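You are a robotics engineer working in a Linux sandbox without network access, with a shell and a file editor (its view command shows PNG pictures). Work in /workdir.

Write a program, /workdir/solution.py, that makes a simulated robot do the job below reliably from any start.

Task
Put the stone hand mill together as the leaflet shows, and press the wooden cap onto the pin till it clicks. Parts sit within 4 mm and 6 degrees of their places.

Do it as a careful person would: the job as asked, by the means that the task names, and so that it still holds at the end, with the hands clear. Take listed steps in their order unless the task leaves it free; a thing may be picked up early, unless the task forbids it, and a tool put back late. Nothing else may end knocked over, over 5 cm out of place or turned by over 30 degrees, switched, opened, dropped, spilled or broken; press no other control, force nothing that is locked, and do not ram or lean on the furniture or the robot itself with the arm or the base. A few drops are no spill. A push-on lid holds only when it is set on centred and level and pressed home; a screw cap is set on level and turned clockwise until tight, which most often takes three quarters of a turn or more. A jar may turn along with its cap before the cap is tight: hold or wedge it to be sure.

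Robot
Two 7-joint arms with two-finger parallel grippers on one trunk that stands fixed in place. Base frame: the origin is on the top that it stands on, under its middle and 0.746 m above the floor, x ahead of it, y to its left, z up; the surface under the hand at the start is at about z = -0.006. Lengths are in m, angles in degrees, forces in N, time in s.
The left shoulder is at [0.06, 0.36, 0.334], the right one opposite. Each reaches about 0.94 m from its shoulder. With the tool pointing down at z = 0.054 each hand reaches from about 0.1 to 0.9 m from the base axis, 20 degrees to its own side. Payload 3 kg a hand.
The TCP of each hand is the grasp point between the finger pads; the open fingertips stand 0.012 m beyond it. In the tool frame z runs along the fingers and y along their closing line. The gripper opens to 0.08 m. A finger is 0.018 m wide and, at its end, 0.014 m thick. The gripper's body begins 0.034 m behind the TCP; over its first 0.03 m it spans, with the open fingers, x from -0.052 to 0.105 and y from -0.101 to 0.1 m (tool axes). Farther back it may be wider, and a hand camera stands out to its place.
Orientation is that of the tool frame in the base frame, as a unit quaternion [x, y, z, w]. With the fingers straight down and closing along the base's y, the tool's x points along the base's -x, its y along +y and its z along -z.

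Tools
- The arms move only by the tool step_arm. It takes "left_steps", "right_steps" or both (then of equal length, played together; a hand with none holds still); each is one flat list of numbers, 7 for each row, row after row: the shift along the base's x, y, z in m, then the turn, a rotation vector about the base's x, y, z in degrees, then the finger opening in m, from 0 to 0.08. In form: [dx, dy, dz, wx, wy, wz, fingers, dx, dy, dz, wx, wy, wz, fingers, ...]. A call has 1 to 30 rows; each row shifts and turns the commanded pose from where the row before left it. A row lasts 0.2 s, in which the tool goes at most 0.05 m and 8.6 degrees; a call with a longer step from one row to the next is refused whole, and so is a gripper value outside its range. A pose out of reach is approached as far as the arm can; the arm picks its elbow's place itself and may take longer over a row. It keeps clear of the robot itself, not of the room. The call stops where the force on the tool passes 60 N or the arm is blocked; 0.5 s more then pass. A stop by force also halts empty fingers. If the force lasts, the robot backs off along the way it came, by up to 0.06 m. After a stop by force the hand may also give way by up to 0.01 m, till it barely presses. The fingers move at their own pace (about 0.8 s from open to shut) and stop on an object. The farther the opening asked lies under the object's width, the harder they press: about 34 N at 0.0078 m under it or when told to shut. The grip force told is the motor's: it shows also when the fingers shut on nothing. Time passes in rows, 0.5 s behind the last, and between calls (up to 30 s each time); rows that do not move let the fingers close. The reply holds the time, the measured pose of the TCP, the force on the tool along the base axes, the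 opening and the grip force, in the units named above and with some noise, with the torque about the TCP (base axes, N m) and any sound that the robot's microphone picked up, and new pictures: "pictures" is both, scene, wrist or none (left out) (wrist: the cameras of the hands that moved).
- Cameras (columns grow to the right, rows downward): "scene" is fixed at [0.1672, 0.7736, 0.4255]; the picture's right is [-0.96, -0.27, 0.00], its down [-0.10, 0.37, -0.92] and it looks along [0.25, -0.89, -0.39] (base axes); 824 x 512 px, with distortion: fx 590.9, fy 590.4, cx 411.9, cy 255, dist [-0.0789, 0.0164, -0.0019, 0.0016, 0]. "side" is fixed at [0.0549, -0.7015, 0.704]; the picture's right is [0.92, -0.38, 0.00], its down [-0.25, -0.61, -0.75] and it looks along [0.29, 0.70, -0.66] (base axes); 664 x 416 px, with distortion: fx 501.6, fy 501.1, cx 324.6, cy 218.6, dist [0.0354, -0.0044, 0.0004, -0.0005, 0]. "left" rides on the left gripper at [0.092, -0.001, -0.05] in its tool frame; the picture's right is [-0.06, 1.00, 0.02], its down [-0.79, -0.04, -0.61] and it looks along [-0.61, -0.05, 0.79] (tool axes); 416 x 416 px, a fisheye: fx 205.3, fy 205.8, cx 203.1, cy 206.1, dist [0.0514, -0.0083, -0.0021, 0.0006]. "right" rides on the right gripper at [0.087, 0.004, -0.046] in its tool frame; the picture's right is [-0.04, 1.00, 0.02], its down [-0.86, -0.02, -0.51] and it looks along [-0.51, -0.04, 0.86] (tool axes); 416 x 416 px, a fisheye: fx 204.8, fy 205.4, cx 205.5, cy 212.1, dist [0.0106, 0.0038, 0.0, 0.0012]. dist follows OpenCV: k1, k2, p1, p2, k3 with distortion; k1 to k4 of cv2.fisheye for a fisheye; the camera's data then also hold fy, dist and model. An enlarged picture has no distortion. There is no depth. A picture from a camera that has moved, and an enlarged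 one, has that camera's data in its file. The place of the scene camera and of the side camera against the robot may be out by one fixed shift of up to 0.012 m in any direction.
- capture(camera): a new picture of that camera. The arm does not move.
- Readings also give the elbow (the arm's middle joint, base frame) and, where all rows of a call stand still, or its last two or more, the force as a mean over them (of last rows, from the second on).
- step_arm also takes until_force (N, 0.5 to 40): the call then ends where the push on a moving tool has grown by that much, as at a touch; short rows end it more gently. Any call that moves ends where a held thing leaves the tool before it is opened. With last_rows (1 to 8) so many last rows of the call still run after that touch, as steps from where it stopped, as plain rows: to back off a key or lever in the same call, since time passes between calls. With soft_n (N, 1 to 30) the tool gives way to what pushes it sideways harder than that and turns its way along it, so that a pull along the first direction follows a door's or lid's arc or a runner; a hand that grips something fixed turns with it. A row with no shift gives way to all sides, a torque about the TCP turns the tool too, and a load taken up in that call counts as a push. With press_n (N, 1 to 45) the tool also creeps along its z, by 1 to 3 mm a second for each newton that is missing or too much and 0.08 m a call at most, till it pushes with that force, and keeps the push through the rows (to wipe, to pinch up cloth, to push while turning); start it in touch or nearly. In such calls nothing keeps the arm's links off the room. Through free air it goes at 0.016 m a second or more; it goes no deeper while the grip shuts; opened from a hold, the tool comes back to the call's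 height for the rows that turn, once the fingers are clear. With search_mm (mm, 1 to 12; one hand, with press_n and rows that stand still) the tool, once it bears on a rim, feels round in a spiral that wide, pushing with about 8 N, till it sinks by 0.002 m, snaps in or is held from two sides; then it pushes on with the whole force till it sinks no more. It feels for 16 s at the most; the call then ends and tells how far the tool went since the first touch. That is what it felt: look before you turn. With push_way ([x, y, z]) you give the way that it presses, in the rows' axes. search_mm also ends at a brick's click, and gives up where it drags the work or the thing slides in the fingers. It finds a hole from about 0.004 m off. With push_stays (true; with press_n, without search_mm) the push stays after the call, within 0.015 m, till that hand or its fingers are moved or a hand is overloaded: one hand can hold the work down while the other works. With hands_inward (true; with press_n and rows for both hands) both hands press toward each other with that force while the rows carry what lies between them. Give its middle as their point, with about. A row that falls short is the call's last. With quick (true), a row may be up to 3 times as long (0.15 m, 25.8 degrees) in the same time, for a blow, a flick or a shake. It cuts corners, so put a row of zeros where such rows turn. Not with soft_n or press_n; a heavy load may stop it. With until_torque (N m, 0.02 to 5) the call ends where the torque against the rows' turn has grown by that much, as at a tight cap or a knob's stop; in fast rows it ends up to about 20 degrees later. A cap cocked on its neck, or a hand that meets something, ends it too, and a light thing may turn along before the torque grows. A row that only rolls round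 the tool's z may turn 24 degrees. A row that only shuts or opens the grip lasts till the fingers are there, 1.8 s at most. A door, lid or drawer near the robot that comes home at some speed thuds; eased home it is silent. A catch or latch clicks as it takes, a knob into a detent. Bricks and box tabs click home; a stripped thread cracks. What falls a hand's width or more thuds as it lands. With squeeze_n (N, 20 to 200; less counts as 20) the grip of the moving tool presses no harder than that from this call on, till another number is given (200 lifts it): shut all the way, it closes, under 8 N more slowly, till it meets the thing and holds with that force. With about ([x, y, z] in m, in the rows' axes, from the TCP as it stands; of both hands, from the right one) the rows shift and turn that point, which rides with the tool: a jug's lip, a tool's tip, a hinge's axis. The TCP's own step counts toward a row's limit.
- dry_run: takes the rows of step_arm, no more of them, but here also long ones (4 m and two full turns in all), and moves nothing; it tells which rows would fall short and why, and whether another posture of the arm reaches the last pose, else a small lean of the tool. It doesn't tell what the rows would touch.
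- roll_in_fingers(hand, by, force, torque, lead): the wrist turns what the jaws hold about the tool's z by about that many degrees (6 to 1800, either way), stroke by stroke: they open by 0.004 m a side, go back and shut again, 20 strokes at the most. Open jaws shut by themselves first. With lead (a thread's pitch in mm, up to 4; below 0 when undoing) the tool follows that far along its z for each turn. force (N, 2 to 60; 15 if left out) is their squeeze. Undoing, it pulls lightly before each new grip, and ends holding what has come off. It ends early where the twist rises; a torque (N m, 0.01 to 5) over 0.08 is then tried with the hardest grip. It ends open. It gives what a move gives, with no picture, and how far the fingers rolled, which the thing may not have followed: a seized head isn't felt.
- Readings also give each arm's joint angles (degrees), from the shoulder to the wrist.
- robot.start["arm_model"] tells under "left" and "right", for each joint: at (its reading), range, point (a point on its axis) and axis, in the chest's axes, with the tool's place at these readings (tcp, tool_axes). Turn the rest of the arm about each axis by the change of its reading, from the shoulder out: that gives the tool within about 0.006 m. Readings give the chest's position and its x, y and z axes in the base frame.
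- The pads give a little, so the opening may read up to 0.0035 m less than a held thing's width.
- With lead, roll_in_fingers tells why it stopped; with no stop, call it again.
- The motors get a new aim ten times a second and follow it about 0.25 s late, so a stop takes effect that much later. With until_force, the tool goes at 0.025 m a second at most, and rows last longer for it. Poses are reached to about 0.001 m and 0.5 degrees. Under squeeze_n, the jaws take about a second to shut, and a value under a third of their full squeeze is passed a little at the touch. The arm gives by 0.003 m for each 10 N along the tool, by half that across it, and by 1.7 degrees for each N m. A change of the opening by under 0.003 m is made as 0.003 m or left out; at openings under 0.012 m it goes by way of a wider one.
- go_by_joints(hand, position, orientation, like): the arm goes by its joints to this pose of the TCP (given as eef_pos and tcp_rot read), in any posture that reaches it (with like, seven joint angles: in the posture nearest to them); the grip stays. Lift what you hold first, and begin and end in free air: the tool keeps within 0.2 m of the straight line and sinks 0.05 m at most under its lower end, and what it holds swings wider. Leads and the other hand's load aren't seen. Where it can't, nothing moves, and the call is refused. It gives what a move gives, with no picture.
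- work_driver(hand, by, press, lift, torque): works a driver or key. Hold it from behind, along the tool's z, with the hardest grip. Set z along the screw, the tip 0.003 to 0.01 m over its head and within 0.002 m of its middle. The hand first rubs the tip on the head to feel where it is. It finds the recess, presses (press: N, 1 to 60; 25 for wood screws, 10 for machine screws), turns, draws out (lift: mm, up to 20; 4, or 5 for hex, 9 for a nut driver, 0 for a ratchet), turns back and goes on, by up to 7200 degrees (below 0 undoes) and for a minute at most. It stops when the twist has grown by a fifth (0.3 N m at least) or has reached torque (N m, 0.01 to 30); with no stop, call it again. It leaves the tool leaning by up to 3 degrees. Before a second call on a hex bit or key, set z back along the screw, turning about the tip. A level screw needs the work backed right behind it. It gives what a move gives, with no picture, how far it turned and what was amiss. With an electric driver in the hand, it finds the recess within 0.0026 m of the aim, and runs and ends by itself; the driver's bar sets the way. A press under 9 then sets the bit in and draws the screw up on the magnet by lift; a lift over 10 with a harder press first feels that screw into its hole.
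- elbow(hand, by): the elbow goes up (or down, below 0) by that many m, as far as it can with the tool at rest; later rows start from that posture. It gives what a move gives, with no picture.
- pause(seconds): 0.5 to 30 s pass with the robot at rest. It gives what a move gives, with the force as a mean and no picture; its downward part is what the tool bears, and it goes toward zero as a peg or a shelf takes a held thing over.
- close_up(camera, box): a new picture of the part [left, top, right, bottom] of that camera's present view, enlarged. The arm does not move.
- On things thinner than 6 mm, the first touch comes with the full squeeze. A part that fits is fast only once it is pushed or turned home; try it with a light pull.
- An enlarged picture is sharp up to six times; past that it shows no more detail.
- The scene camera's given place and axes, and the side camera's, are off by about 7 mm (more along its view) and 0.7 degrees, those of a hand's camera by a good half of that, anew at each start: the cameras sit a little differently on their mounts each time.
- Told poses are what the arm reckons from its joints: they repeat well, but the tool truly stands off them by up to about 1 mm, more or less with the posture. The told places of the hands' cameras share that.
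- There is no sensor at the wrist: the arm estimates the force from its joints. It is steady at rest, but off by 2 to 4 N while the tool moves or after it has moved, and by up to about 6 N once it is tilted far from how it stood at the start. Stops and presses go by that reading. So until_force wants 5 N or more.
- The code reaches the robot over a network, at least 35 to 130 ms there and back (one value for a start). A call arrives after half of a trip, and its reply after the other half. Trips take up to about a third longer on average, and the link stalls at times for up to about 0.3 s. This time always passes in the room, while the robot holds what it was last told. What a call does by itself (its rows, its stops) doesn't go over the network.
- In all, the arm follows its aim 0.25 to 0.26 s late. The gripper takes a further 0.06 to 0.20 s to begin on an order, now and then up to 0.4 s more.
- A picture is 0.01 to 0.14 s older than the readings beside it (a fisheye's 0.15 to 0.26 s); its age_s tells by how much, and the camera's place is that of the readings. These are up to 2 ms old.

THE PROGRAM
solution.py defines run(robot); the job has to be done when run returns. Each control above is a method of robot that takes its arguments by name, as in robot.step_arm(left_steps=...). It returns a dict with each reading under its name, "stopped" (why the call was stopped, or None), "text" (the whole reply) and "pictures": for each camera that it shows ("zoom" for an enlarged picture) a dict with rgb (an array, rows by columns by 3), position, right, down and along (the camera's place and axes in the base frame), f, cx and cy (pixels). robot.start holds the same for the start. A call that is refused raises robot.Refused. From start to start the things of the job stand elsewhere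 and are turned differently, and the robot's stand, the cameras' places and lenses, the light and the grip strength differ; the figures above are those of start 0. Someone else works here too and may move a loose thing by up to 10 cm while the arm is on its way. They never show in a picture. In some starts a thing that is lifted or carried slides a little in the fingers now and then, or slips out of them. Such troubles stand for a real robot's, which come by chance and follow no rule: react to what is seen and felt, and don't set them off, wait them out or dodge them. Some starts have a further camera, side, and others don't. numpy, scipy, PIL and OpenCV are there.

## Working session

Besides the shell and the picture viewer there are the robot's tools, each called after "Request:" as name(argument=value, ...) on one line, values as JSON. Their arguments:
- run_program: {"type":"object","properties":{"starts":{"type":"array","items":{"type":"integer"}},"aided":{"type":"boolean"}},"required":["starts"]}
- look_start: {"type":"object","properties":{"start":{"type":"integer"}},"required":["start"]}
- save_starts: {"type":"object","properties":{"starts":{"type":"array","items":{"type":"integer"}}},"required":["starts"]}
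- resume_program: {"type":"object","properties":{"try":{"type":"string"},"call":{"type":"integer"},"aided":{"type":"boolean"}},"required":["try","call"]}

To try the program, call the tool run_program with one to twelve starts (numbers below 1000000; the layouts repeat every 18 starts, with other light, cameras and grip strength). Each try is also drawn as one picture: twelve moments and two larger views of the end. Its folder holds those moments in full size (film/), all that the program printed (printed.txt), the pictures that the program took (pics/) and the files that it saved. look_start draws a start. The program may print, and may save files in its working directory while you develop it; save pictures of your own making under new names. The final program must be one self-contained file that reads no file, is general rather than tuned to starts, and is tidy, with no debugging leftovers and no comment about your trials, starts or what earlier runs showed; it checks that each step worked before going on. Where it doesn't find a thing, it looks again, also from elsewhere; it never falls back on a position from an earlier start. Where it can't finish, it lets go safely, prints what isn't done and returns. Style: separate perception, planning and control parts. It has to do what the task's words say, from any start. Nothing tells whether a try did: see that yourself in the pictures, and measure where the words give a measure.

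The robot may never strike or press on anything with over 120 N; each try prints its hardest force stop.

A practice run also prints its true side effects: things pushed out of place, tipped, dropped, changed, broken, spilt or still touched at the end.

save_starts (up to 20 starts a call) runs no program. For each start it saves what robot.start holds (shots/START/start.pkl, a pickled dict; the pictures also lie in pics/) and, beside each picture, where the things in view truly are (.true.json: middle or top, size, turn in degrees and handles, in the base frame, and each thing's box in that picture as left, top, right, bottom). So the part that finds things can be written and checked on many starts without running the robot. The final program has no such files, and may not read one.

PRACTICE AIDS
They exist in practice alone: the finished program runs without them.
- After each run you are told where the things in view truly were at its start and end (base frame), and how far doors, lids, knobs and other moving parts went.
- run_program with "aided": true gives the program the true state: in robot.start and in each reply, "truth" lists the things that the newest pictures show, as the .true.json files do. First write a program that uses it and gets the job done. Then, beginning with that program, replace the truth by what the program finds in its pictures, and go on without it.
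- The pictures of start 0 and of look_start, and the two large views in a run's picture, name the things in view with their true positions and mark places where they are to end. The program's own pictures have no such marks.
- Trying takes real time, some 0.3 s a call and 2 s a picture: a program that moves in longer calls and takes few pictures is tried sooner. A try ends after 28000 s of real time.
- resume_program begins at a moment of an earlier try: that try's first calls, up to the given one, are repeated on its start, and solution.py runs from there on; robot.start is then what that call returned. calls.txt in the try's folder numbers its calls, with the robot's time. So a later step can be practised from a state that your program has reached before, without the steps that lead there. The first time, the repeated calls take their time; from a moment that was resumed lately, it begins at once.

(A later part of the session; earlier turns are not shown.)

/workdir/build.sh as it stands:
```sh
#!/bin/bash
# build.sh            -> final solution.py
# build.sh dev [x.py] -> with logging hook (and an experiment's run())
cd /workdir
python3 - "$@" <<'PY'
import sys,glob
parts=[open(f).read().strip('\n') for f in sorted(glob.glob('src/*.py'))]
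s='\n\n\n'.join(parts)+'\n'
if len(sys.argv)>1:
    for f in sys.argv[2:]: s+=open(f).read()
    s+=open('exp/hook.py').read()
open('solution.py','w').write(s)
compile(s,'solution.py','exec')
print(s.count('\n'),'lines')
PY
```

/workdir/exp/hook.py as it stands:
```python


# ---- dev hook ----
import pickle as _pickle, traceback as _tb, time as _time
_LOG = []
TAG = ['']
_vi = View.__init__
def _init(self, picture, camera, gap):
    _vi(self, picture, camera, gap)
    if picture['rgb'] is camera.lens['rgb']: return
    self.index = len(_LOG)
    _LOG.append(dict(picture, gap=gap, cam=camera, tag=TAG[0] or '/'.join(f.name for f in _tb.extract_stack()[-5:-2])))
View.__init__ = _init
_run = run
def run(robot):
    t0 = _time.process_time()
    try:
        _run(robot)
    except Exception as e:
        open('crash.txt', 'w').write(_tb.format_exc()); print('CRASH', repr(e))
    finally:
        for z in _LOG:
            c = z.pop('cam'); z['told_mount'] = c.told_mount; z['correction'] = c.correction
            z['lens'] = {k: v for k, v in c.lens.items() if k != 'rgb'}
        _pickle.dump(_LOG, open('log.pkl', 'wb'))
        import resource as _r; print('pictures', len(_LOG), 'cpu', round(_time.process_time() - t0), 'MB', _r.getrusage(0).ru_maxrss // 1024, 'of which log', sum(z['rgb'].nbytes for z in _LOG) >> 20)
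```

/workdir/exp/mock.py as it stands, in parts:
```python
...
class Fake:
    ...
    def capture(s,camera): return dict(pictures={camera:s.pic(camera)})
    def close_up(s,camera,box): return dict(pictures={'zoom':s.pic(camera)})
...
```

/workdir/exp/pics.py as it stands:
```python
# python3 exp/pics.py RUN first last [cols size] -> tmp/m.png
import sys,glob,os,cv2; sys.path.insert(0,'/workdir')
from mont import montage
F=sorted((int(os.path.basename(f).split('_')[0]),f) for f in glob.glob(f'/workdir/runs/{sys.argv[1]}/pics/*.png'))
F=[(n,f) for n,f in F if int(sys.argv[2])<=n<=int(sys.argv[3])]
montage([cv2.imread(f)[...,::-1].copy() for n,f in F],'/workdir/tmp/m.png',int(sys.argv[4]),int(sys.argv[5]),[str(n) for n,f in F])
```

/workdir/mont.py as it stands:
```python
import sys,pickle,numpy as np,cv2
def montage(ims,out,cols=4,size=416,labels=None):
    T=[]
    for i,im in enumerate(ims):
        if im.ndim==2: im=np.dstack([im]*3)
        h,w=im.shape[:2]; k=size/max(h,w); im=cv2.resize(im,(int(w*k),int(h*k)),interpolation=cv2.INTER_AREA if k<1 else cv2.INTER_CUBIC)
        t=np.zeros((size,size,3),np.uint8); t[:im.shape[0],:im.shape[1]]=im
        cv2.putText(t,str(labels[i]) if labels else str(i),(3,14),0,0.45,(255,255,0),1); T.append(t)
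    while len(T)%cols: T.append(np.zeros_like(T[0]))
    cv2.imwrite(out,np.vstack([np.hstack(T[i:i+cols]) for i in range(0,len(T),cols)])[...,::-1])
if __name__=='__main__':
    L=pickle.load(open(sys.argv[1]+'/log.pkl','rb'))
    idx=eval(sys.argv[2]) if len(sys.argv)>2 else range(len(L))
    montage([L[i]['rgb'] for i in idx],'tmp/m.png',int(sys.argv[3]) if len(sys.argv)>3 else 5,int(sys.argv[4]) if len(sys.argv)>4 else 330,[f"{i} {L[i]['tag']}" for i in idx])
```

```bash
cd /workdir && sed -n 400,740p src/d_planning.py
```

```text
        depth, opening = np.interp(stone.scale, (0.93, 1.05), (8.5, 10)) * MM, wall + 4 * MM
        to_pin = origin(scene.seat("stone")) - origin(stone.pose)
    for side, slant, sign in itertools.product((90, 270), range(-30, 31, 10), (1, -1)):
        out = (stone.pose @ turn((side + slant) * Z))[:3, 0]
        place = top + out * (STONE_RADIUS * stone.mm - wall / 2) + axis(stone.pose) * (FINGERTIP - depth)
        if to_pin @ out < MM:
            yield Grip(shift(place) @ closing_on(sign * out, axis(stone.pose)), stone, wall, opening, (slant / 25) ** 2)


def skewed(thing, point, line, width, obstacles):
    """Ways to close on a long part askew: the pads turn it till it lies flat against them.

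    Gives the part as it then lies, the closing line, the opening needed, and the cost."""
    step = 11 if thing.kind == "cap" else 22
    for skew in [0] if thing.is_tall else range(-44, 45, step):
        angle, motion = np.radians(abs(skew)), turn_about(point, skew * Z)
        if thing.moved(motion).overlap(obstacles) < thing.overlap(obstacles) + 0.002:
            opening = width / np.cos(angle) + PAD_WIDTH * np.tan(angle) + PLAY
            yield thing.moved(motion), motion[:3, :3] @ line, opening, abs(skew) / 5


def bar_pinches(bar, obstacles):
    long_way, wide_way, up = bar.pose[:3, :3].T
    faces = [face for face in (wide_way, up) if abs(face[2]) < 0.72]
    for face, offset in itertools.product(faces, (0, 12, -12, 29, -29)):
        point, across = bar.middle + offset * bar.mm * long_way, unit(face - face[2] * Z)
        width = (abs(across @ wide_way) * BRIDGE_SIZE[1] + abs(across @ up) * BRIDGE_SIZE[2]) * bar.mm
        righted = bar.moved(turn_about(point, swing(face, across)))
        for held, line, opening, cost in skewed(righted, point, across, width, obstacles):
            for back, sign in itertools.product(np.outer((3, -3, 6, -6), np.cross(line, held.pose[:3, 0])), (1, -1)):
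                if back[2] > -1:
                    yield Grip(shift(point + back * MM) @ closing_on(sign * line), held, BRIDGE_SIZE[1] * bar.mm,
                               opening, cost + (offset / 20) ** 2 + 1.5 * (length(back) - 3))


def round_pinches(thing, obstacles):
    def pinches(point, width, closings, cost):
        for (held, line, opening, extra), sign in itertools.product(closings, (1, -1)):
            yield Grip(shift(point) @ closing_on(sign * line), held, width, opening, cost + extra)

    along = unit(axis(thing.pose) * (X + Y))
    for height, diameter, cost in WAISTS[thing.kind]:
        point, width = thing.on_axis(height), diameter * thing.mm
        if 10 < thing.tilt < 170:
            closings = skewed(thing, point, np.cross(along, Z), width, obstacles)
        else:
            closings = [(thing, (thing.pose @ turn(yaw * Z))[:3, 0], width + PLAY, 0) for yaw in range(0, 180, 15)]
        yield from pinches(point, width, closings, cost)
    if abs(thing.tilt - 90) < (22 if thing.kind == "cap" else 12):
        span, level = thing.shape.height * thing.mm, levelled(thing)
        yield from pinches(thing.middle, span, skewed(level, thing.middle, along, span, obstacles), 5)


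def shoving(pinch, obstacles):
    """The pinch made off centre, with the fingers wide open: one pad shoves the part along till it meets the other."""
    for sign in (1, -1):
        motion = shift(sign * (WIDE_OPEN - pinch.opening) / 2 * pinch.tool[:3, 1])
        if pinch.held.moved(motion).overlap(obstacles) < pinch.held.overlap(obstacles) + 0.002:
            yield Grip(motion @ pinch.tool, pinch.held.moved(motion), pinch.width, WIDE_OPEN, pinch.cost + 1)


def grips(scene, thing):
    if thing.kind == "stone":
        return list(stone_grips(scene, thing))
    obstacles = scene.others(thing.kind)
    pinches = list((bar_pinches if thing.kind == "bridge" else round_pinches)(thing, obstacles))
    tight = [replace(pinch, opening=pinch.opening - PLAY + TIGHT_PLAY, cost=pinch.cost + 4) for pinch in pinches]
    if thing.kind == "cap":
        tight += [shoved for pinch in tight for shoved in shoving(pinch, obstacles)]
    return [replace(pinch, tool=pinch.tool @ turn(pitch * Y) @ shift(-np.array([x, 0, z]) * MM), cost=pinch.cost + cost)
            for pinch in pinches + tight if pinch.opening <= WIDE_OPEN for pitch in range(-55, 56, 11)
            for x, z, cost in PAD_CONTACTS if x == 0 or abs(pitch) > 20]


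def lean_cost(tool, most_lean=MOST_LEAN):
    lean = angle_between(axis(tool), -Z)
    return (lean / 22) ** 2 if lean < most_lean else np.inf


def posture_cost(limb, tool):
    """How awkward it is for the arm to come down to a pose; infinite where it cannot."""
    return lean_cost(tool) + limb.stance(tool, WAY_DOWN)[1]


def crowding_cost(scene, limb, tool, opening, thing):
    """How close the hand comes to anything on its way down to a pose where it holds the thing."""
    heights = 0, 0.015, 0.04, 0.07, TRAVEL_HEIGHT
    way = [shift(height * Z) @ tool for height in heights]
    fingers = np.concatenate([apply(pose, finger_points(round(opening, 3))) for pose in way[:-1]])
    ignored = ("stone", "pin") if thing.kind == "stone" else (thing.kind,)
    cost = barrier(scene.clearance(fingers, *ignored, enough=6 * MM) / MM, 6, 1)
    if cost == np.inf or thing.distance(apply(tool, limb.hand)).min() < 3 * MM:
        return np.inf
    room = np.inf
    for pose, posture in zip(way, limb.stances(tool, heights)[0]):
        room = min(room, arm_clearance(scene, limb, pose, posture, thing.kind) / MM)
        if room < 0:
            break
    return (cost + barrier(room, 15, 5)) / 2.5


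def best_plan(scene, limbs, thing, goals, most_lean, most_cost):
    """The best way to take the thing to one of the goals in one grip; None if there is none.

    Goals close by are preferred. Cheap estimates are refined only while they lead the queue."""
    def easiest_goals(side, hold):
        alike = side, *hold[:3, :3].round(2).flat, *(origin(hold) / 0.03).round()
        if alike not in rankings:
            upright = np.flatnonzero(-goal_ups @ axis(hold) > np.cos(np.radians(most_lean)))
            costs = [(tolls[i] + posture_cost(limbs[side], goals[i].pose @ hold), i) for i in upright]
            rankings[alike] = sorted(costs)[:24] + sorted(costs)[24::5]
        return rankings[alike]

    def refinements(side, grip):
        limb, hold = limbs[side], inverse(grip.held.pose) @ grip.tool
        least = lean_cost(goals[np.argmin(goal_ups @ axis(hold))].pose @ hold, most_lean)
        yield grip.cost + lean_cost(grip.tool) + least, None
        cost = grip.cost + posture_cost(limb, grip.tool)
        yield cost + least, None
        cost += crowding_cost(scene, limb, grip.tool, grip.opening, thing)
        yield cost + least, None
        best = Plan(side, grip, thing, np.inf)
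        for estimate, i in easiest_goals(side, hold):
            if cost + estimate + 1 >= best.cost:
                break
            yield cost + estimate, None
            end = goals[i].pose @ hold
            total = cost + tolls[i] + posture_cost(limb, end) + crowding_cost(scene, limb, end, grip.opening, goals[i])
            best = min(best, Plan(side, grip, goals[i], total), key=lambda plan: plan.cost)
        yield best.cost, best

    goal_ups, rankings = np.array([goal.pose[2, :3] for goal in goals]), {}
    far = np.array([length(goal.middle - thing.middle) > SHORT_HOP for goal in goals])
    tolls = 4 * far * (not far.all())
    queue = [(grip.cost, i, None, refinements(side, grip))
             for i, (side, grip) in enumerate(itertools.product(limbs, grips(scene, thing)))]
    heapq.heapify(queue)
    while goals and queue and queue[0][0] < most_cost:
        _, i, plan, steps = heapq.heappop(queue)
        if plan:
            return plan
        cost, plan = next(steps)
        if cost < most_cost:
            heapq.heappush(queue, (cost, i, plan, steps))
    return None


def free_spots(scene, limbs, thing):
    """Free places on the table or on the plain board; those that are roomy and easy to reach come first."""
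    footprint = np.concatenate([ring(0 * Z, part * (thing.extent + 0.01)) for part in (0.1, 0.5, 1)])
    grid = lattice(np.arange(0.19, scene.far_edge - 0.1, 0.025), scene.midline + span_of(0.46, 0.025), [scene.table])
    board = scene.things.get("board")
    if board:
        on_board = board.distance(grid[:, None] + footprint + 5 * MM * Z).max(1) < 0
        grid[on_board, 2] += board.shape.height * board.mm
    spots = np.array([spot for spot in grid if scene.clearance(spot + footprint + 6 * MM * Z, thing.kind) > 4 * MM])
    headroom = np.min([other.distance(spots + 0.08 * Z) for other in scene.others(thing.kind)], 0)
    to_edges = np.minimum(scene.far_edge - spots[:, 0], WORK_HALF_WIDTH - np.abs(spots[:, 1] - scene.midline))
    crowding = np.maximum([(0.12 - headroom) / 0.02, (0.28 - to_edges) / 0.04, (0.26 - spots[:, 0]) / 0.03], 0).sum(0)
    for limb in itertools.cycle(limbs.values()):
        if crowding.min() == np.inf:
            return
        spot = spots[np.argmin(crowding + ((length((spots - limb.shoulder)[:, :2]) - 0.33) / 0.08) ** 2)]
        crowding[length(spots - spot) < 0.06] = np.inf
        yield spot


def levelled(thing):
    """The part in the nearest attitude in which it can rest on a level top."""
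    ways = [*thing.pose[:3, :3].T] if thing.kind == "bridge" else [axis(thing.pose)]
    if thing.can_roll:
        ways = [unit(Z - axis(thing.pose)[2] * axis(thing.pose))]
    up = max(ways, key=lambda way: abs(way[2]))
    return thing.moved(turn_about(thing.middle, swing(up * np.sign(up[2]), Z)))


def resting_poses(attitudes, spots):
    return [attitude.moved(turn(yaw * Z)).set_down(spot)
            for attitude in attitudes for spot in spots for yaw in range(0, 360, 20)]


def handier_attitudes(thing):
    """The attitudes that are a quarter turn at most away, and closer to the one that the part has in the mill."""
    def turned(direction, to):
        # Beside the low cap the hand has no room for a whole quarter turn; the cap tips the rest of the way.
        angle = min(angle_between(direction, to), 77 if thing.kind == "cap" else 180)
        return thing.moved(turn_about(thing.middle, angle * unit(swing(direction, to))))

    long_way, _, up = thing.pose[:3, :3].T
    if thing.kind == "bridge":
        # The hand is too wide to roll the bridge over near the table, so it goes by way of standing on end.
        way = long_way if abs(up[2]) < 0.7 and abs(long_way[2]) < 0.7 else up
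        return [turned(sign * way, Z) for sign in (1, -1) if sign * way[2] > -0.5]
    if thing.tilt > 160:
        return [turned(up, (thing.pose @ turn(yaw * Z))[:3, 0]) for yaw in range(0, 360, 60)]
    return [turned(up, up * (X + Y) if thing.tilt > 100 else Z)]


def turning_leans(thing):
    """How far the hand may lean as it takes a part for a quarter turn; below zero its camera is on top.

    The camera is underneath at one end of that turn, and leaves room for much lean only beside a tall part."""
    if thing.is_tall:
        return [45]
    return {"bridge": [-45], "cap": [-55 if thing.tilt > 135 else -33]}.get(thing.kind, [-45, 22])


def is_handy(scene, limbs, thing):
    """Whether a hand can lean in from the side from which the part gets its next quarter turn."""
    for attitude, limb, lean in itertools.product(handier_attitudes(thing), limbs.values(), turning_leans(thing)):
        rotation = turn_between(thing.pose, attitude.pose)
        if length(rotation) < 45:
            return True
        line, setback = unit(rotation), min(thing.extent / 2, 0.03)
        tool = shift(thing.middle) @ turn(-abs(lean) * line) @ closing_on(np.sign(lean) * line) @ shift(-setback * Z)
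        posture, strain = limb.stance(tool, WAY_DOWN)
        if thing.kind == "bridge":
            strain += limb.stance(tool @ turn(180 * Z), WAY_DOWN)[1] - 3
        if strain < 4 and arm_clearance(scene, limb, shift(0.01 * Z) @ tool, posture, thing.kind) > 0.012:
            return True
    return False


def staging_poses(scene, limbs, attitudes, spots):
    """Poses in which the part would lie handily, at the first few spots that have any."""
    choices = ([goal for goal in resting_poses(attitudes, [spot])
                if not is_among(goal.pose, scene.dead_ends) and is_handy(scene, limbs, levelled(goal))]
               for spot in spots)
    return sum(itertools.islice(filter(None, choices), 8), [])


# The room that a hand needs round a low part: heights, and the radius at each (mm).
HAND_ROOM = [(4, 15), (12, 22), (26, 28), (55, 60), (60, 105)]


def summits(thing):
    """Points on top of a low part on which a fingertip can bear, each with its cost."""
    if thing.kind == "bridge":
        top = thing.middle + np.abs(thing.pose[2, 1:3]) @ BRIDGE_SIZE[1:] * thing.mm / 2 * Z
        return [(top + offset * thing.mm * thing.pose[:3, 0], abs(offset) / 30) for offset in (0, 33, -33)]
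    if not thing.can_roll:
        return [(thing.middle + thing.shape.height * thing.mm / 2 * Z, 0)]
    return [(thing.on_axis(height) + diameter * thing.mm / 2 * Z, 2 * thing.shape.radius - diameter)
            for height, diameter, _ in WAISTS[thing.kind] if height > 5]


def touches(thing):
    """Ways to bear on a low part with the shut fingertips or with one of the open ones: flat, or by an edge."""
    leans, fingers = (0, 18, 30), (0, 1, -1)
    for (summit, cost), yaw, lean, finger in itertools.product(summits(thing), range(0, 360, 15), leans, fingers):
        tip = np.array([PAD_WIDTH / 2 * (lean > 0), finger * (WIDE_OPEN / 2 + 7 * MM), FINGERTIP])
        tool = shift(summit) @ turn(yaw * Z) @ FINGERS_DOWN @ turn(-lean * Y) @ shift(-tip)
        yield Grip(tool, thing, 0, abs(finger) * WIDE_OPEN, cost + 3 * abs(finger))


def pulls(scene, thing):
    """Strokes of a fingertip that win room round a part, at some angle to its length.

    Gives that angle, the cost, the finger's offset at the start, the part set back by its lag, and its goal.
    A part that rolls goes only half as far as the finger, which has to stop before it runs off."""
    def hindrance(offset):
        distances = [scene.leeway(room + offset), *(other.distance(room + offset) for other in others)]
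        return np.mean(np.min(distances, 0) < 0)

    others, outline = scene.others(thing.kind), thing.surface()[::7] * (X + Y) + thing.foot[2] * Z
    room = np.concatenate([outline + point * MM for height, radius in HAND_ROOM for point in ring(height * Z, radius)])
    ahead, before = heading(axis(thing.pose) if thing.can_roll else thing.pose[:3, 0]), hindrance(0 * Z)
    across = thing.can_roll * apply(turn(ahead * Z), Y)
    for angle, lead in itertools.product(range(0, 360, 30), (0, -6 * MM, 6 * MM)):
        way = apply(turn((ahead + angle) * Z), X)
        lag = (way @ across) * across / 2
        stroke = min(0.04, (PAD_WIDTH / 2 + MM - lead) / max(length(lag), 0.01))
        goal, after = thing.moved(shift(stroke * (way - lag))), hindrance(stroke * (way - lag))
        if after < 0.95 * before and goal.overlap(others) < thing.overlap(others) + 0.002:
            yield angle, 20 * after / before, lead * way, thing.moved(shift(-stroke * lag)), goal


def best_drag(scene, limbs, thing):
    """The way to draw a part out of a tight spot that wins the most room with the least awkward hand, if any.

    Under a fingertip that does not lie flat a part would tip over, unless it is drawn lengthwise."""
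    def awkwardness(side, opening, *tools):
        cost = sum(posture_cost(limbs[side], tool) for tool in tools)
        return cost + sum(crowding_cost(scene, limbs[side], tool, opening, thing) for tool in tools if cost < np.inf)

    strokes, plans = list(pulls(scene, thing)), []
    for side, touch in itertools.product(limbs, touches(thing)):
        cost, flat = touch.cost + awkwardness(side, touch.opening, touch.tool), lean_cost(touch.tool) < 0.1
        plans += [Plan(side, replace(touch, tool=shift(lead) @ touch.tool, held=held), goal, cost + extra)
                  for angle, extra, lead, held, goal in strokes
                  if cost < np.inf and (flat or (angle % 180 == 0 and thing.kind != "cap"))]
    plans.sort(key=lambda plan: plan.cost)
    return next((plan for plan in plans
                 if awkwardness(plan.side, plan.grip.opening, plan.grip.tool, plan.end) < np.inf), None)


def next_move(scene, limbs, thing):
    """The plan that takes a part into its seat, or else to a place from which it can be taken further."""
    def staged(attitudes, most_cost):
        goals = staging_poses(scene, limbs, attitudes, free_spots(scene, limbs, thing))
        return best_plan(scene, limbs, thing, goals, 62, most_cost)

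    lifted = shift(STROKES[thing.kind].short * thing.mm * Z)
    seats = [goal.moved(lifted) for goal in scene.seated_poses(thing)]
    most_lean, most_cost = (47, 10) if thing.kind == "bridge" else (MOST_LEAN, AWKWARD)
    direct = best_plan(scene, limbs, thing, seats, most_lean, most_cost)
    if direct:
        return replace(direct, final=True)
    if thing.kind == "stone" and scene.is_round_pin(thing):
        return None
    plan = staged(handier_attitudes(thing), AWKWARD)
    if plan:
        return plan
    scene.dead_ends.append(thing.pose)
    plan = staged([levelled(thing)], 2 * AWKWARD)
    if thing.kind == "stone" or thing.is_tall or (plan and plan.grip.cost < SHAKY):
        return plan
    return best_drag(scene, limbs, thing) or plan


def clearing_move(scene, limbs, thing):
    """The plan that takes another loose part out of the way of a hand that is to get at this one, if any."""
    def distance(other):
        return length((other.middle - thing.middle)[:2])

    loose = [other for other in scene.others(thing.kind) if other.kind in SEATS and not scene.is_over_bed(other)]
    for other in sorted(loose, key=lambda other: (not other.is_tall, distance(other))):
        if distance(other) < (ELBOW_ROOM if other.is_tall else ELBOW_ROOM / 2):
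            spots = [spot for spot in free_spots(scene, limbs, other) if length(spot - thing.foot) > 1.2 * ELBOW_ROOM]
            plan = best_plan(scene, limbs, other, staging_poses(scene, limbs, [levelled(other)], spots), 62, AWKWARD)
            if plan:
                return plan
    return None
```

```bash
cd /workdir && cat exp/trace.py; sed -n 298,312p runs/057_start161/calls.txt; ./build.sh dev exp/trace.py; cat tmp/few.py; python3 exp/pics.py 057_start161 342 342 1 800
```

```text
# ---- dev trace ----
import re as _re, time as _time
np.set_printoptions(suppress=True, linewidth=200, precision=1)
_T = open('trace.txt', 'w')
_CLK = [0, 0]
def _say(*a): print(f'[{_CLK[0]:.0f}s c{_CLK[1]} p{len(_LOG) - 1}]', *a, file=_T, flush=True)
def _d(t):
    if isinstance(t, Thing): return f"{t.kind}({t.middle * 1e3} y{heading(t.pose[:3, 0]):.0f} t{t.tilt:.1f} q{t.score:.2f})"
    if isinstance(t, Plan): return f"Plan({t.side} cost {t.cost:.1f} grip {t.grip.cost:.1f} lean {angle_between(axis(t.grip.tool), -Z):.0f}>{angle_between(axis(t.end), -Z):.0f} {'final' if t.final else 'stage' if t.grip.width else f'DRAG{t.grip.opening}'} -> {_d(t.goal)})"
    if isinstance(t, Arm): return t.side
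    if isinstance(t, list) and t and isinstance(t[0], Thing): return ' '.join(_d(x) for x in t)
    if isinstance(t, (str, bool, np.bool_, float, type(None))): return str(t)
    return '.'
def _wrap(owner, name, before=False):
    f = owner[name] if isinstance(owner, dict) else getattr(owner, name)
    def g(*a, **k):
        if before: _say('>', name, *[x for x in map(_d, a) if x != '.'])
        t0 = _time.process_time(); r = f(*a, **k)
        if not before and not any(fr.name == 'identify' for fr in _tb.extract_stack()):
            _say(' ', name, _d(r), f'{_time.process_time() - t0:.1f}s')
            for x in a:
                for v in (x if isinstance(x, list) else [x]):
                    if isinstance(v, View) and isinstance(r, Thing): _LOG[v.index].setdefault('fits', []).append((r.kind, r.pose, r.scale, r.score))
        return r
    if isinstance(owner, dict): owner[name] = g
    else: setattr(owner, name, g)
for _n in ('identify', 'refine', 'candidates', 'measure_base', 'find_board', 'find_held', 'track'):
    if _n in globals(): _wrap(globals(), _n)
for _c in (Scout, Fitter):
    for _n in list(vars(_c)):
        if _n in ('workable', 'choose'): _wrap(_c, _n)
        elif not _n.startswith('_') and _n not in ('aim', 'go', 'way_in', 'close_views', 'confirm', 'check_load', 'inspect'): _wrap(_c, _n, True)
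_order = Arm.order
def _p(self, control, goal, **o):
    start = origin(self.command).copy(); t0 = self.reply['clock']
    try: _order(self, control, goal, **o)
    except self.robot.Refused as e: _say('!! refused', e); raise
    finally:
        r = self.reply; _CLK[0] = r['clock']; like = o.get('like')
        o = {k: v for k, v in o.items() if k in ('until_force', 'press_n', 'search_mm')}
        extra = ' '.join(l for l in r['text'].split('\n') if not l.startswith(('left', 'right', 'chest', 'clock', 'truth', 'stops so')))
        asked = (start if goal is None else origin(goal)) - start; err = origin(self.pose) - start - asked
        q = self.posture * self.limb.signs; sw = np.degrees(np.arcsin((turn(q[0] * Z) @ turn(q[1] * Y) @ turn(q[2] * Z))[2, 1]))
        if like: o = f'J {r["clock"] - t0:.1f}s dq {np.abs(self.posture - like).max():.0f} {np.round(self.posture).astype(int)}'
        _say('   ', self.side[0], o or '', 'ask', asked * 1e3, 'err', err * 1e3, 'z', round(self.pose[2, 3] * 1e3, 1), 'F', np.array(r[self.side + '_wrist_force']), 'gap', round(self.gap * 1e3, 1), f'SWIVEL {sw:.0f}' if abs(sw) > 18 else '', extra.replace('the force on the tool changed by as much as was asked', 'force').split('; the commanded')[0][:230])
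Arm.order = _p
_look = Arm.look
def _l(self, *a):
    v = _look(self, *a); _LOG[v.index]['arm_pose'] = self.pose; return v
Arm.look = _l
_ci = Crew.__init__
class _Counting:
    def __init__(s, r): s._r = r; s.q = {}
    def __getattr__(s, n):
        x = getattr(s._r, n)
        if n in ('start', 'Refused'): return x
        def g(**k):
            _CLK[1] += 1; r = x(**k)
            if n == 'dry_run' and 'fall short' in r['text']: _say('    dry:', r['text'][:5], r['text'].split('(', 1)[1][:110].replace('\n', ' '), s.q.get(r['text'].split()[0]))
            for sd in ('left', 'right'):
                if sd + '_joint angles' in r: s.q[sd] = np.round(r[sd + '_joint angles']).astype(int).tolist()
            return r
        return g
Crew.__init__ = lambda self, robot: _ci(self, _Counting(robot))
Trouble.__init__ = lambda self, m: (_say('!!', m), Exception.__init__(self, m))[1]
_rep = Job.report
def _report(self):
    _pickle.dump(({k: (t.pose, t.scale) for k, t in self.scene.things.items()}, self.scene.table, self.scene.scale, self.scene.midline), open('scene.pkl', 'wb')); _rep(self)
Job.report = _report
298 459.5 s step_arm
299 461.4 s go_by_joints
300 463.0 s go_by_joints
301 465.2 s go_by_joints
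302 466.8 s step_arm
303 467.9 s pause
304 468.0 s close_up
305 469.1 s step_arm
306 473.1 s step_arm
307 474.4 s step_arm
308 476.7 s go_by_joints
309 478.4 s go_by_joints
310 480.0 s go_by_joints
311 481.1 s pause
312 481.1 s close_up
2380 lines

Job.MOST_TROUBLES = 6
```

View /workdir/tmp/m.png

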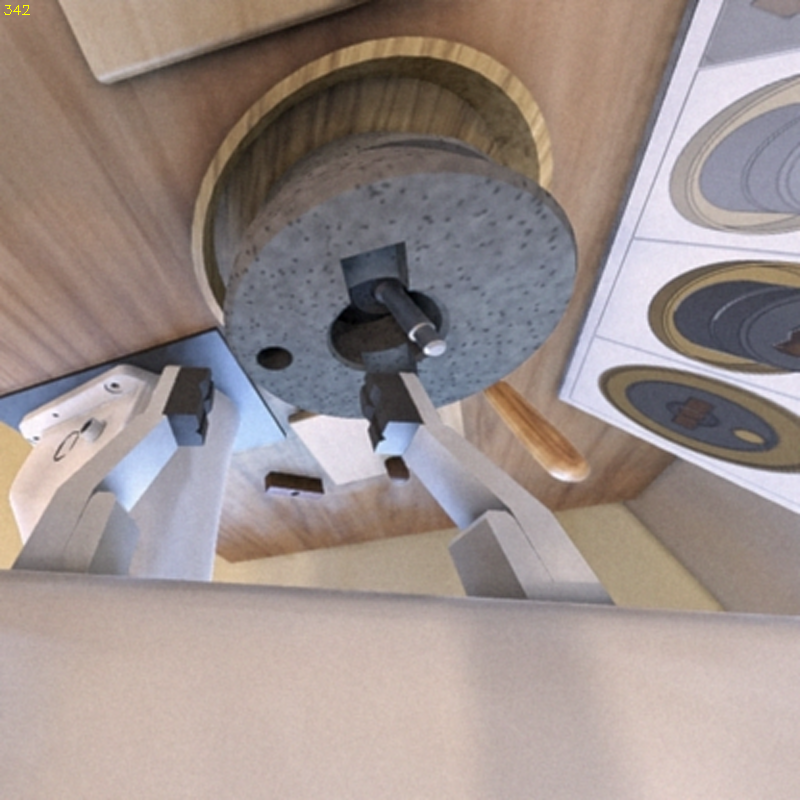

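```bash
cd /workdir && echo "
Job.MOST_TROUBLES = 3" > tmp/few3.py && ./build.sh dev exp/trace.py tmp/few3.py
```

```text
2382 lines
```

Request:
run_program(starts=[161])

```text
start 161: the program ran to its end; ended at 753 s after 493 calls; force stops 0; side effects: none; picture: runs/058_start161/film.png
truly, at the start (base frame, m): stone mill base middle [0.28, -0.225, 0.024], turned -115.0 degrees; steel pivot pin middle [0.309, -0.447, 0.037], turned -67.0 degrees; upper millstone middle [0.265, -0.006, 0.02], turned -155.0 degrees; wooden bridge middle [0.131, -0.567, 0.004], turned 137.0 degrees; wooden mill handle middle [0.374, -0.412, 0.041], turned -32.0 degrees; wooden pin cap middle [0.271, -0.552, 0.016], turned -45.0 degrees; beech socket board middle [0.268, -0.496, 0.007], turned -86.0 degrees; hand mill leaflet middle [0.558, -0.29, 0.127], turned -90.0 degrees; square beech board middle [0.285, -0.004, 0.0], turned -97.0 degrees
truly, at the end (base frame, m): stone mill base middle [0.28, -0.226, 0.024], turned -115.0 degrees; steel pivot pin middle [0.28, -0.225, 0.061], turned -29.0 degrees; upper millstone middle [0.28, -0.225, 0.062], turned 122.0 degrees; wooden bridge middle [0.28, -0.225, 0.076], turned -58.0 degrees; wooden mill handle middle [0.238, -0.252, 0.101], turned -44.0 degrees; wooden pin cap middle [0.28, -0.225, 0.096], turned 0.0 degrees
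The mill is assembled.
pictures 112 cpu 139 MB 391 of which log 55
```

```bash
cd /workdir && cat > solution.py <<'E'
def run(robot):
    print(robot.start["text"][:1500])
    for c in ("left","right"):
        robot.capture(camera=c)
    robot.close_up(camera="left", box=[120,140,320,340])
E
```

```text
(no output)
```

Request:
resume_program(try="057_start161", call=306)

```text
start 161: the program ran to its end; ended at 472 s after 3 calls; force stops 0; side effects: mill stone is still touched; picture: runs/059_start161/film.png
truly, at the start (base frame, m): stone mill base middle [0.28, -0.225, 0.024], turned -115.0 degrees; steel pivot pin middle [0.309, -0.447, 0.037], turned -67.0 degrees; upper millstone middle [0.265, -0.006, 0.02], turned -155.0 degrees; wooden bridge middle [0.131, -0.567, 0.004], turned 137.0 degrees; wooden mill handle middle [0.374, -0.412, 0.041], turned -32.0 degrees; wooden pin cap middle [0.271, -0.552, 0.016], turned -45.0 degrees; beech socket board middle [0.268, -0.496, 0.007], turned -86.0 degrees; hand mill leaflet middle [0.558, -0.29, 0.127], turned -90.0 degrees; square beech board middle [0.285, -0.004, 0.0], turned -97.0 degrees
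truly, at the end (base frame, m): stone mill base middle [0.28, -0.225, 0.024], turned -116.0 degrees; steel pivot pin middle [0.28, -0.225, 0.061], turned -22.0 degrees; upper millstone middle [0.268, -0.225, 0.066], turned 90.0 degrees; wooden bridge middle [0.131, -0.567, 0.004], turned 137.0 degrees; wooden mill handle middle [0.374, -0.412, 0.041], turned -32.0 degrees; wooden pin cap middle [0.271, -0.552, 0.016], turned -45.0 degrees; square beech board middle [0.285, -0.004, 0.0], turned -97.0 degrees; beech socket board middle [0.268, -0.496, 0.007], turned -86.0 degrees; hand mill leaflet middle [0.558, -0.29, 0.127], turned -90.0 degrees
clock: 471.4
left_eef_pos: [0.225, -0.2091, 0.0906]
left_tcp_rot: [0.822, 0.569, 0.031, 0.024]
left_wrist_force: [-0.5, 0.8, 1.4]
left_moment: [0.0, -0.11, 0.05]
left_finger_gap: 0.0521
left_gripper_force: 0.0
left_joint angles: [69.6, 28.3, 4.6, 118.8, -12.1, 32.0, -26.8]
left_elbow: [0.1309, 0.149, 0.573]
right_eef_pos: [0.4401, -0.3599, 0.5839]
right_tcp_rot: [0.0, 1.0, -0.002, 0.0]
right_wrist_force: [1.2, -0.9, -0.2]
right_moment: [0.3, 0.16, -0.01]
right_finger_gap: 0.0796
right_gripper_force: 0.0
right_joint angles: [-2.2, -28.0, 1.6, 109.3, 0.6, 98.6, -0.7]
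right_elbow: [-0.015, -0.3549, 0.6522]
left joints allow a turn about the tool's z of: [210.0, -170.0]
chest position: [0.0, 0.0, 0.3339]
chest axes: [[1.0, 0.0, 0.0], [0.0, 1.0, 0.0], [0.0, 0.0, 1.0]]
stopped in row 17 (left hand): the force on the tool changed by as much as was asked; the commanded pose now lies on the row's line, as far along as the tool got
```

```bash
cd /workdir && ./build.sh && ls runs/059_start161/pics; python3 exp/pics.py 059_start161 1 999 3 530; grep -n "def finger_points" -A22 src/a_geometry.py
```

```text
2283 lines
346_left.json
346_left.png
347_right.json
347_right.png
348_zoom.json
348_zoom.png
405:def finger_points(gap):
406-    return np.concatenate([apply(frame, box_surface(low, high, 4.5 * MM))
407-                           for frame, low, high in finger_boxes(gap)])
408-
409-
410-def points_on(*boxes):
411-    """Points on boxes that are given as (low corner, high corner, spacing), in millimetres."""
412-    return np.concatenate([box_surface(np.array(low), np.array(high), step) for low, high, step in boxes]) * MM
413-
414-
415-def hand_points():
416-    """Points on the palm, its plug and the flange, in the tool frame."""
417-    return points_on((PALM_BOX[1] / MM, PALM_BOX[2] / MM, 11), ((-53, -19, -88), (-28, 19, -48), 11),
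418-                     ((-48, -85, -165), (48, 85, -112), 25), ((-50, -50, -290), (50, 50, -165), 25))
419-
420-
421-def wrist_points():
422-    """Points on the wrist and the forearm; the wrist's hinge runs along y and the forearm comes from -z."""
423-    drum = [ring(y * Z, radius) for y, radius in ((-60, 20), (-35, 48), (20, 52), (75, 52), (105, 40), (125, 15))]
424-    strut = [ring(80 * Y - z * Z, 35) for z in (60, 120)]
425-    return np.concatenate([apply(turn(-90 * X), np.concatenate(drum)), *strut])[::2] * MM
426-
427-
```

View /workdir/tmp/m.png

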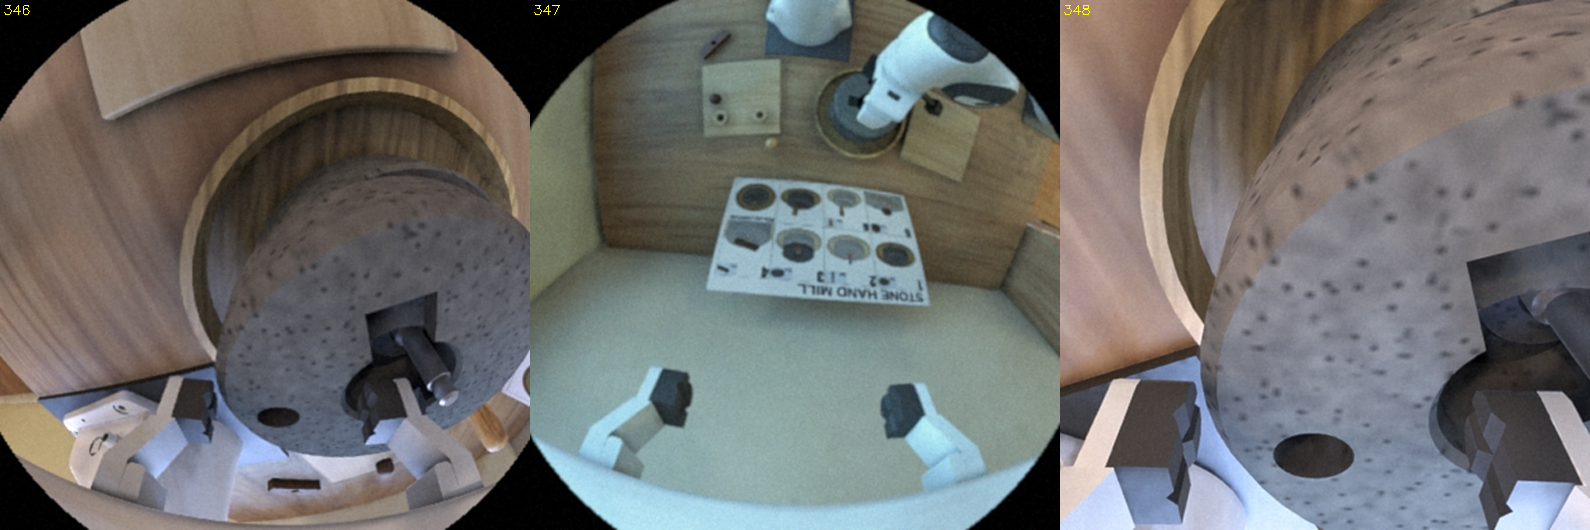

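```bash
cd /workdir && cat exp/sim.py; cat exp/chain.py; cat exp/par.sh; cat ed.py; grep -n "STONE_RADIUS,\|STONE_RADIUS =\|BOSS" src/a_geometry.py | head; ls shots | tr '\n' ' '
```

```text
exec(open('exp/off.py').read())
model,chest,_=pickle.load(open('runs/019_start11/q.pkl','rb'))
S0=pickle.load(open('shots/0/start.pkl','rb'))
def mklimbs():
    L={}
    for s in ('right','left'):
        cam=HandCamera(S0['pictures'][s],shift(S0[s+'_eef_pos'])@FINGERS_DOWN)
        L[s]=Limb(np.add(chest,model[s]['point'][0]),model[s],cam)
    return L
limbs=mklimbs()
def at_mid(kind,R,s,c): t=Thing(kind,R,s); return t.moved(shift(np.array(c)-t.middle))
def mkscene(n):
    T={k.split()[-1] if 'board' not in k else k.split()[0]:v for k,v in {**truth((n+18)%36),**truth(n)}.items()}
    b=T['base']; s=b['size'][0]/0.21; sc=Scene([l.shoulder for l in limbs.values()],b['centre'][1]); sc.table=tz=b['foot_top_z'][0]; sc.scale=s
    foot=lambda v:np.array([*v['centre'][:2],tz]); yaw=lambda v,d=0:turn((v['yaw']+d)*Z)
    sc.add(Thing('base',shift(foot(b)),s),Thing('leaflet',shift(foot(T['leaflet']))@yaw(T['leaflet'],90)@shift(-0.0965*X)))
    if 'beech' in T: sc.add(Thing('rack',shift(foot(T['beech']))@yaw(T['beech']),s))
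    if 'square' in T: sc.add(Thing('board',shift(foot(T['square']))@yaw(T['square']),T['square']['size'][0]/0.18))
    for k,name in (('stone','millstone'),('pin','pin'),('cap','cap'),('handle','handle'),('bridge','bridge')):
        v=T[name]; t=v['tilt']; opts=[yaw(v)]
        if t>3: opts=[yaw(v)@turn(sg*t*(X if k=='bridge' and t>16 else Y)) for sg in (1,-1)]
        c=[at_mid(k,R,s,v['centre']) for R in opts]
        c=min(c,key=lambda x:-min(o.distance(x.surface()).min() for o in sc.others()))
        c=c.moved(shift(max(tz-c.surface()[:,2].min(),0)*Z)); sc.add(c)
    return sc
def descend(limb,q,tool,h):
    """min-norm IK down from h above tool"""
    for z in np.linspace(h,0,6): q=limb.settle(shift(z*Z)@tool,q,False)
    return q
def swivel(limb,q):
    q=q*limb.signs; return np.degrees(np.arcsin((turn(q[0]*Z)@turn(q[1]*Y)@turn(q[2]*Z))[2,1]))
def play(sc,verbose=True):
    out=[]; ok=True
    for kind in SEATS:
        [x.barred.clear() for x in limbs.values()]; txt=kind[:3]; t0=time.time()
        for step in range(9):
            thing=sc.things[kind]; p=next_move(sc,limbs,thing)
            if p is None: txt+=' NONE'; ok=False; break
            l=limbs[p.side]; q=l.settle(shift([0.44,np.clip(l.shoulder[1],sc.midline-0.42,sc.midline+0.42),0.58])@FINGERS_DOWN,np.array([0,-28,0,110,0,98,0.]),True)
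            end=p.end; f=finger_points(round(p.grip.opening,3))
            a=crossing(sc,l,q,p.grip.tool,f)
            if a is None: l.barred.append(p.grip.tool); txt+=' x1'; continue
            q=descend(l,a[-1],p.grip.tool,l.tool(a[-1])[2,3]-p.grip.tool[2,3]); del sc.things[kind]
            b=crossing(sc,l,q,end,np.concatenate([f,to_local(p.grip.tool,thing.surface())])); sc.add(thing)
            if b is None: l.barred.append(end); txt+=' x2'; continue
            q2=descend(l,b[-1],end,l.tool(b[-1])[2,3]-end[2,3])
            txt+=f" {p.side[0]}{p.cost:.0f}"
            la,lb=angle_between(axis(p.grip.tool),-Z),angle_between(axis(end),-Z)
            if la+lb>1: txt+=f"({la:.0f}>{lb:.0f})"
            for x in (q,q2):
                if abs(swivel(l,x))>10 or abs(x[4])>100 or x[3]>170 or not -200<x[6]<110 or x[5]<-28: txt+=f"[sw{swivel(l,x):.0f} q{x[2]:.0f},{x[3]:.0f},{x[4]:.0f},{x[5]:.0f},{x[6]:.0f}]"
            sc.add(p.goal)
            if p.final: break
        if p and p.final: sc.add(p.goal.moved(shift(-STROKES[kind].short*thing.mm*Z)))
        else: sc.add(thing.at(sc.seat(kind))); ok=False
        out.append(txt+(f" {time.time()-t0:.0f}s" if time.time()-t0>4 else ''))
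    return ok,' | '.join(out)
if __name__=='__main__' and len(sys.argv)>1:
    for n in eval(sys.argv[1]): print(n,play(mkscene(n))[1],flush=True)
_n=__name__; __name__='x'
exec(open('exp/drop.py').read())
def chain(sc,kind):
    [x.barred.clear() for x in limbs.values()]; txt=''
    for step in range(7):
        thing=sc.things[kind]; p=next_move(sc,limbs,thing) or clearing_move(sc,limbs,thing)
        if p is None: return False,txt+' NONE'
        txt+=f" {'' if p.goal.kind==kind else p.goal.kind.upper()}{'DRAG' if p.is_drag else ''}{p.side[0]}{p.cost:.0f}({angle_between(axis(p.grip.tool),-Z):.0f}>{angle_between(axis(p.end),-Z):.0f})"; sc.add(p.goal)
        if p.final: return True,txt
    return False,txt
if _n=='__main__':
  for kind,seeds in eval(sys.argv[1]):
    bad=[]; t0=time.time(); lens=[]
    for seed in seeds:
        for n in range(18):
            sc,t=dropped(n,kind,seed); im=plot(sc,t); t1=time.time(); ok,txt=chain(sc,kind); lens.append(len(txt.split()))
            if not ok: bad.append((f'{n}/{seed}',im))
            if not ok or 'DRAG' in txt or lens[-1]>2+(kind=="bridge")+(t.tilt>150): print(' ',kind,n,seed,txt,round(time.time()-t1),flush=True)
    print(kind,len(bad),'of',len(lens),np.bincount(lens),round(time.time()-t0),flush=True)
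    if bad: montage([b[1] for b in bad[:28]],f'tmp/drop_{kind}.png',7,220,[b[0] for b in bad[:28]])
#!/bin/bash
# par.sh script listA listB
export OMP_NUM_THREADS=1 OPENBLAS_NUM_THREADS=1; cd /workdir
(timeout ${T:-570} python3 $1 "$2" > tmp/o1.txt 2>&1 &  timeout ${T:-570} python3 $1 "$3" > tmp/o2.txt 2>&1; wait); cat tmp/o1.txt tmp/o2.txt
"""tiny edit helpers for dev"""
import re,glob
def _f(k): return glob.glob(f'/workdir/src/{k}_*.py')[0] if len(k)==1 else k
def sub(k,a,b,n=1):
    f=_f(k); s=open(f).read(); assert s.count(a)>=1 and (n==0 or s.count(a)==n),(s.count(a),a); open(f,'w').write(s.replace(a,b))
def redef(k,name,new):
    """replace a def/class (with its decorators) by new text; '' deletes"""
    f=_f(k); L=open(f).read().split('\n')
    hits=[i for i,l in enumerate(L) if re.match(rf'\s*(def|class) {name}\b',l)]; assert len(hits)==1,(name,hits)
    i=hits[0]; ind=len(L[i])-len(L[i].lstrip()); j=i+1
    while j<len(L) and (not L[j].strip() or len(L[j])-len(L[j].lstrip())>ind): j+=1
    if new:
        while not L[j-1].strip(): j-=1
    while L[i-1].strip().startswith('@'): i-=1
    L[i:j]=new.strip('\n').split('\n') if new else []
    open(f,'w').write('\n'.join(L))
237:STONE_RADIUS, STONE_HEIGHT, EYE_RADIUS = 69.9, 30.0, 22.8
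240:TRAY_FLOOR, BORE_FLOOR, BED_HEIGHT, BOSS_HEIGHT = 12.0, 34.0, 52.0, 58.0
250:        r, h, eye = STONE_RADIUS, STONE_HEIGHT, EYE_RADIUS
301:    "base": Turned([(0, 0), (94.4, 0), (105, 28), (99, 28), (94, TRAY_FLOOR), (STONE_RADIUS, TRAY_FLOOR),
302:                    (STONE_RADIUS, BED_HEIGHT - 2), (STONE_RADIUS - 2, BED_HEIGHT), (22.2, BED_HEIGHT),
303:                    (18, BOSS_HEIGHT), (8.4, BOSS_HEIGHT), (7.5, BOSS_HEIGHT - 1), (7.5, BORE_FLOOR),
0 1 10 11 12 13 14 15 16 17 18 19 2 20 21 22 23 24 25 26 27 28 29 3 30 31 32 33 34 35 36 37 4 5 6 7 8 9 
```

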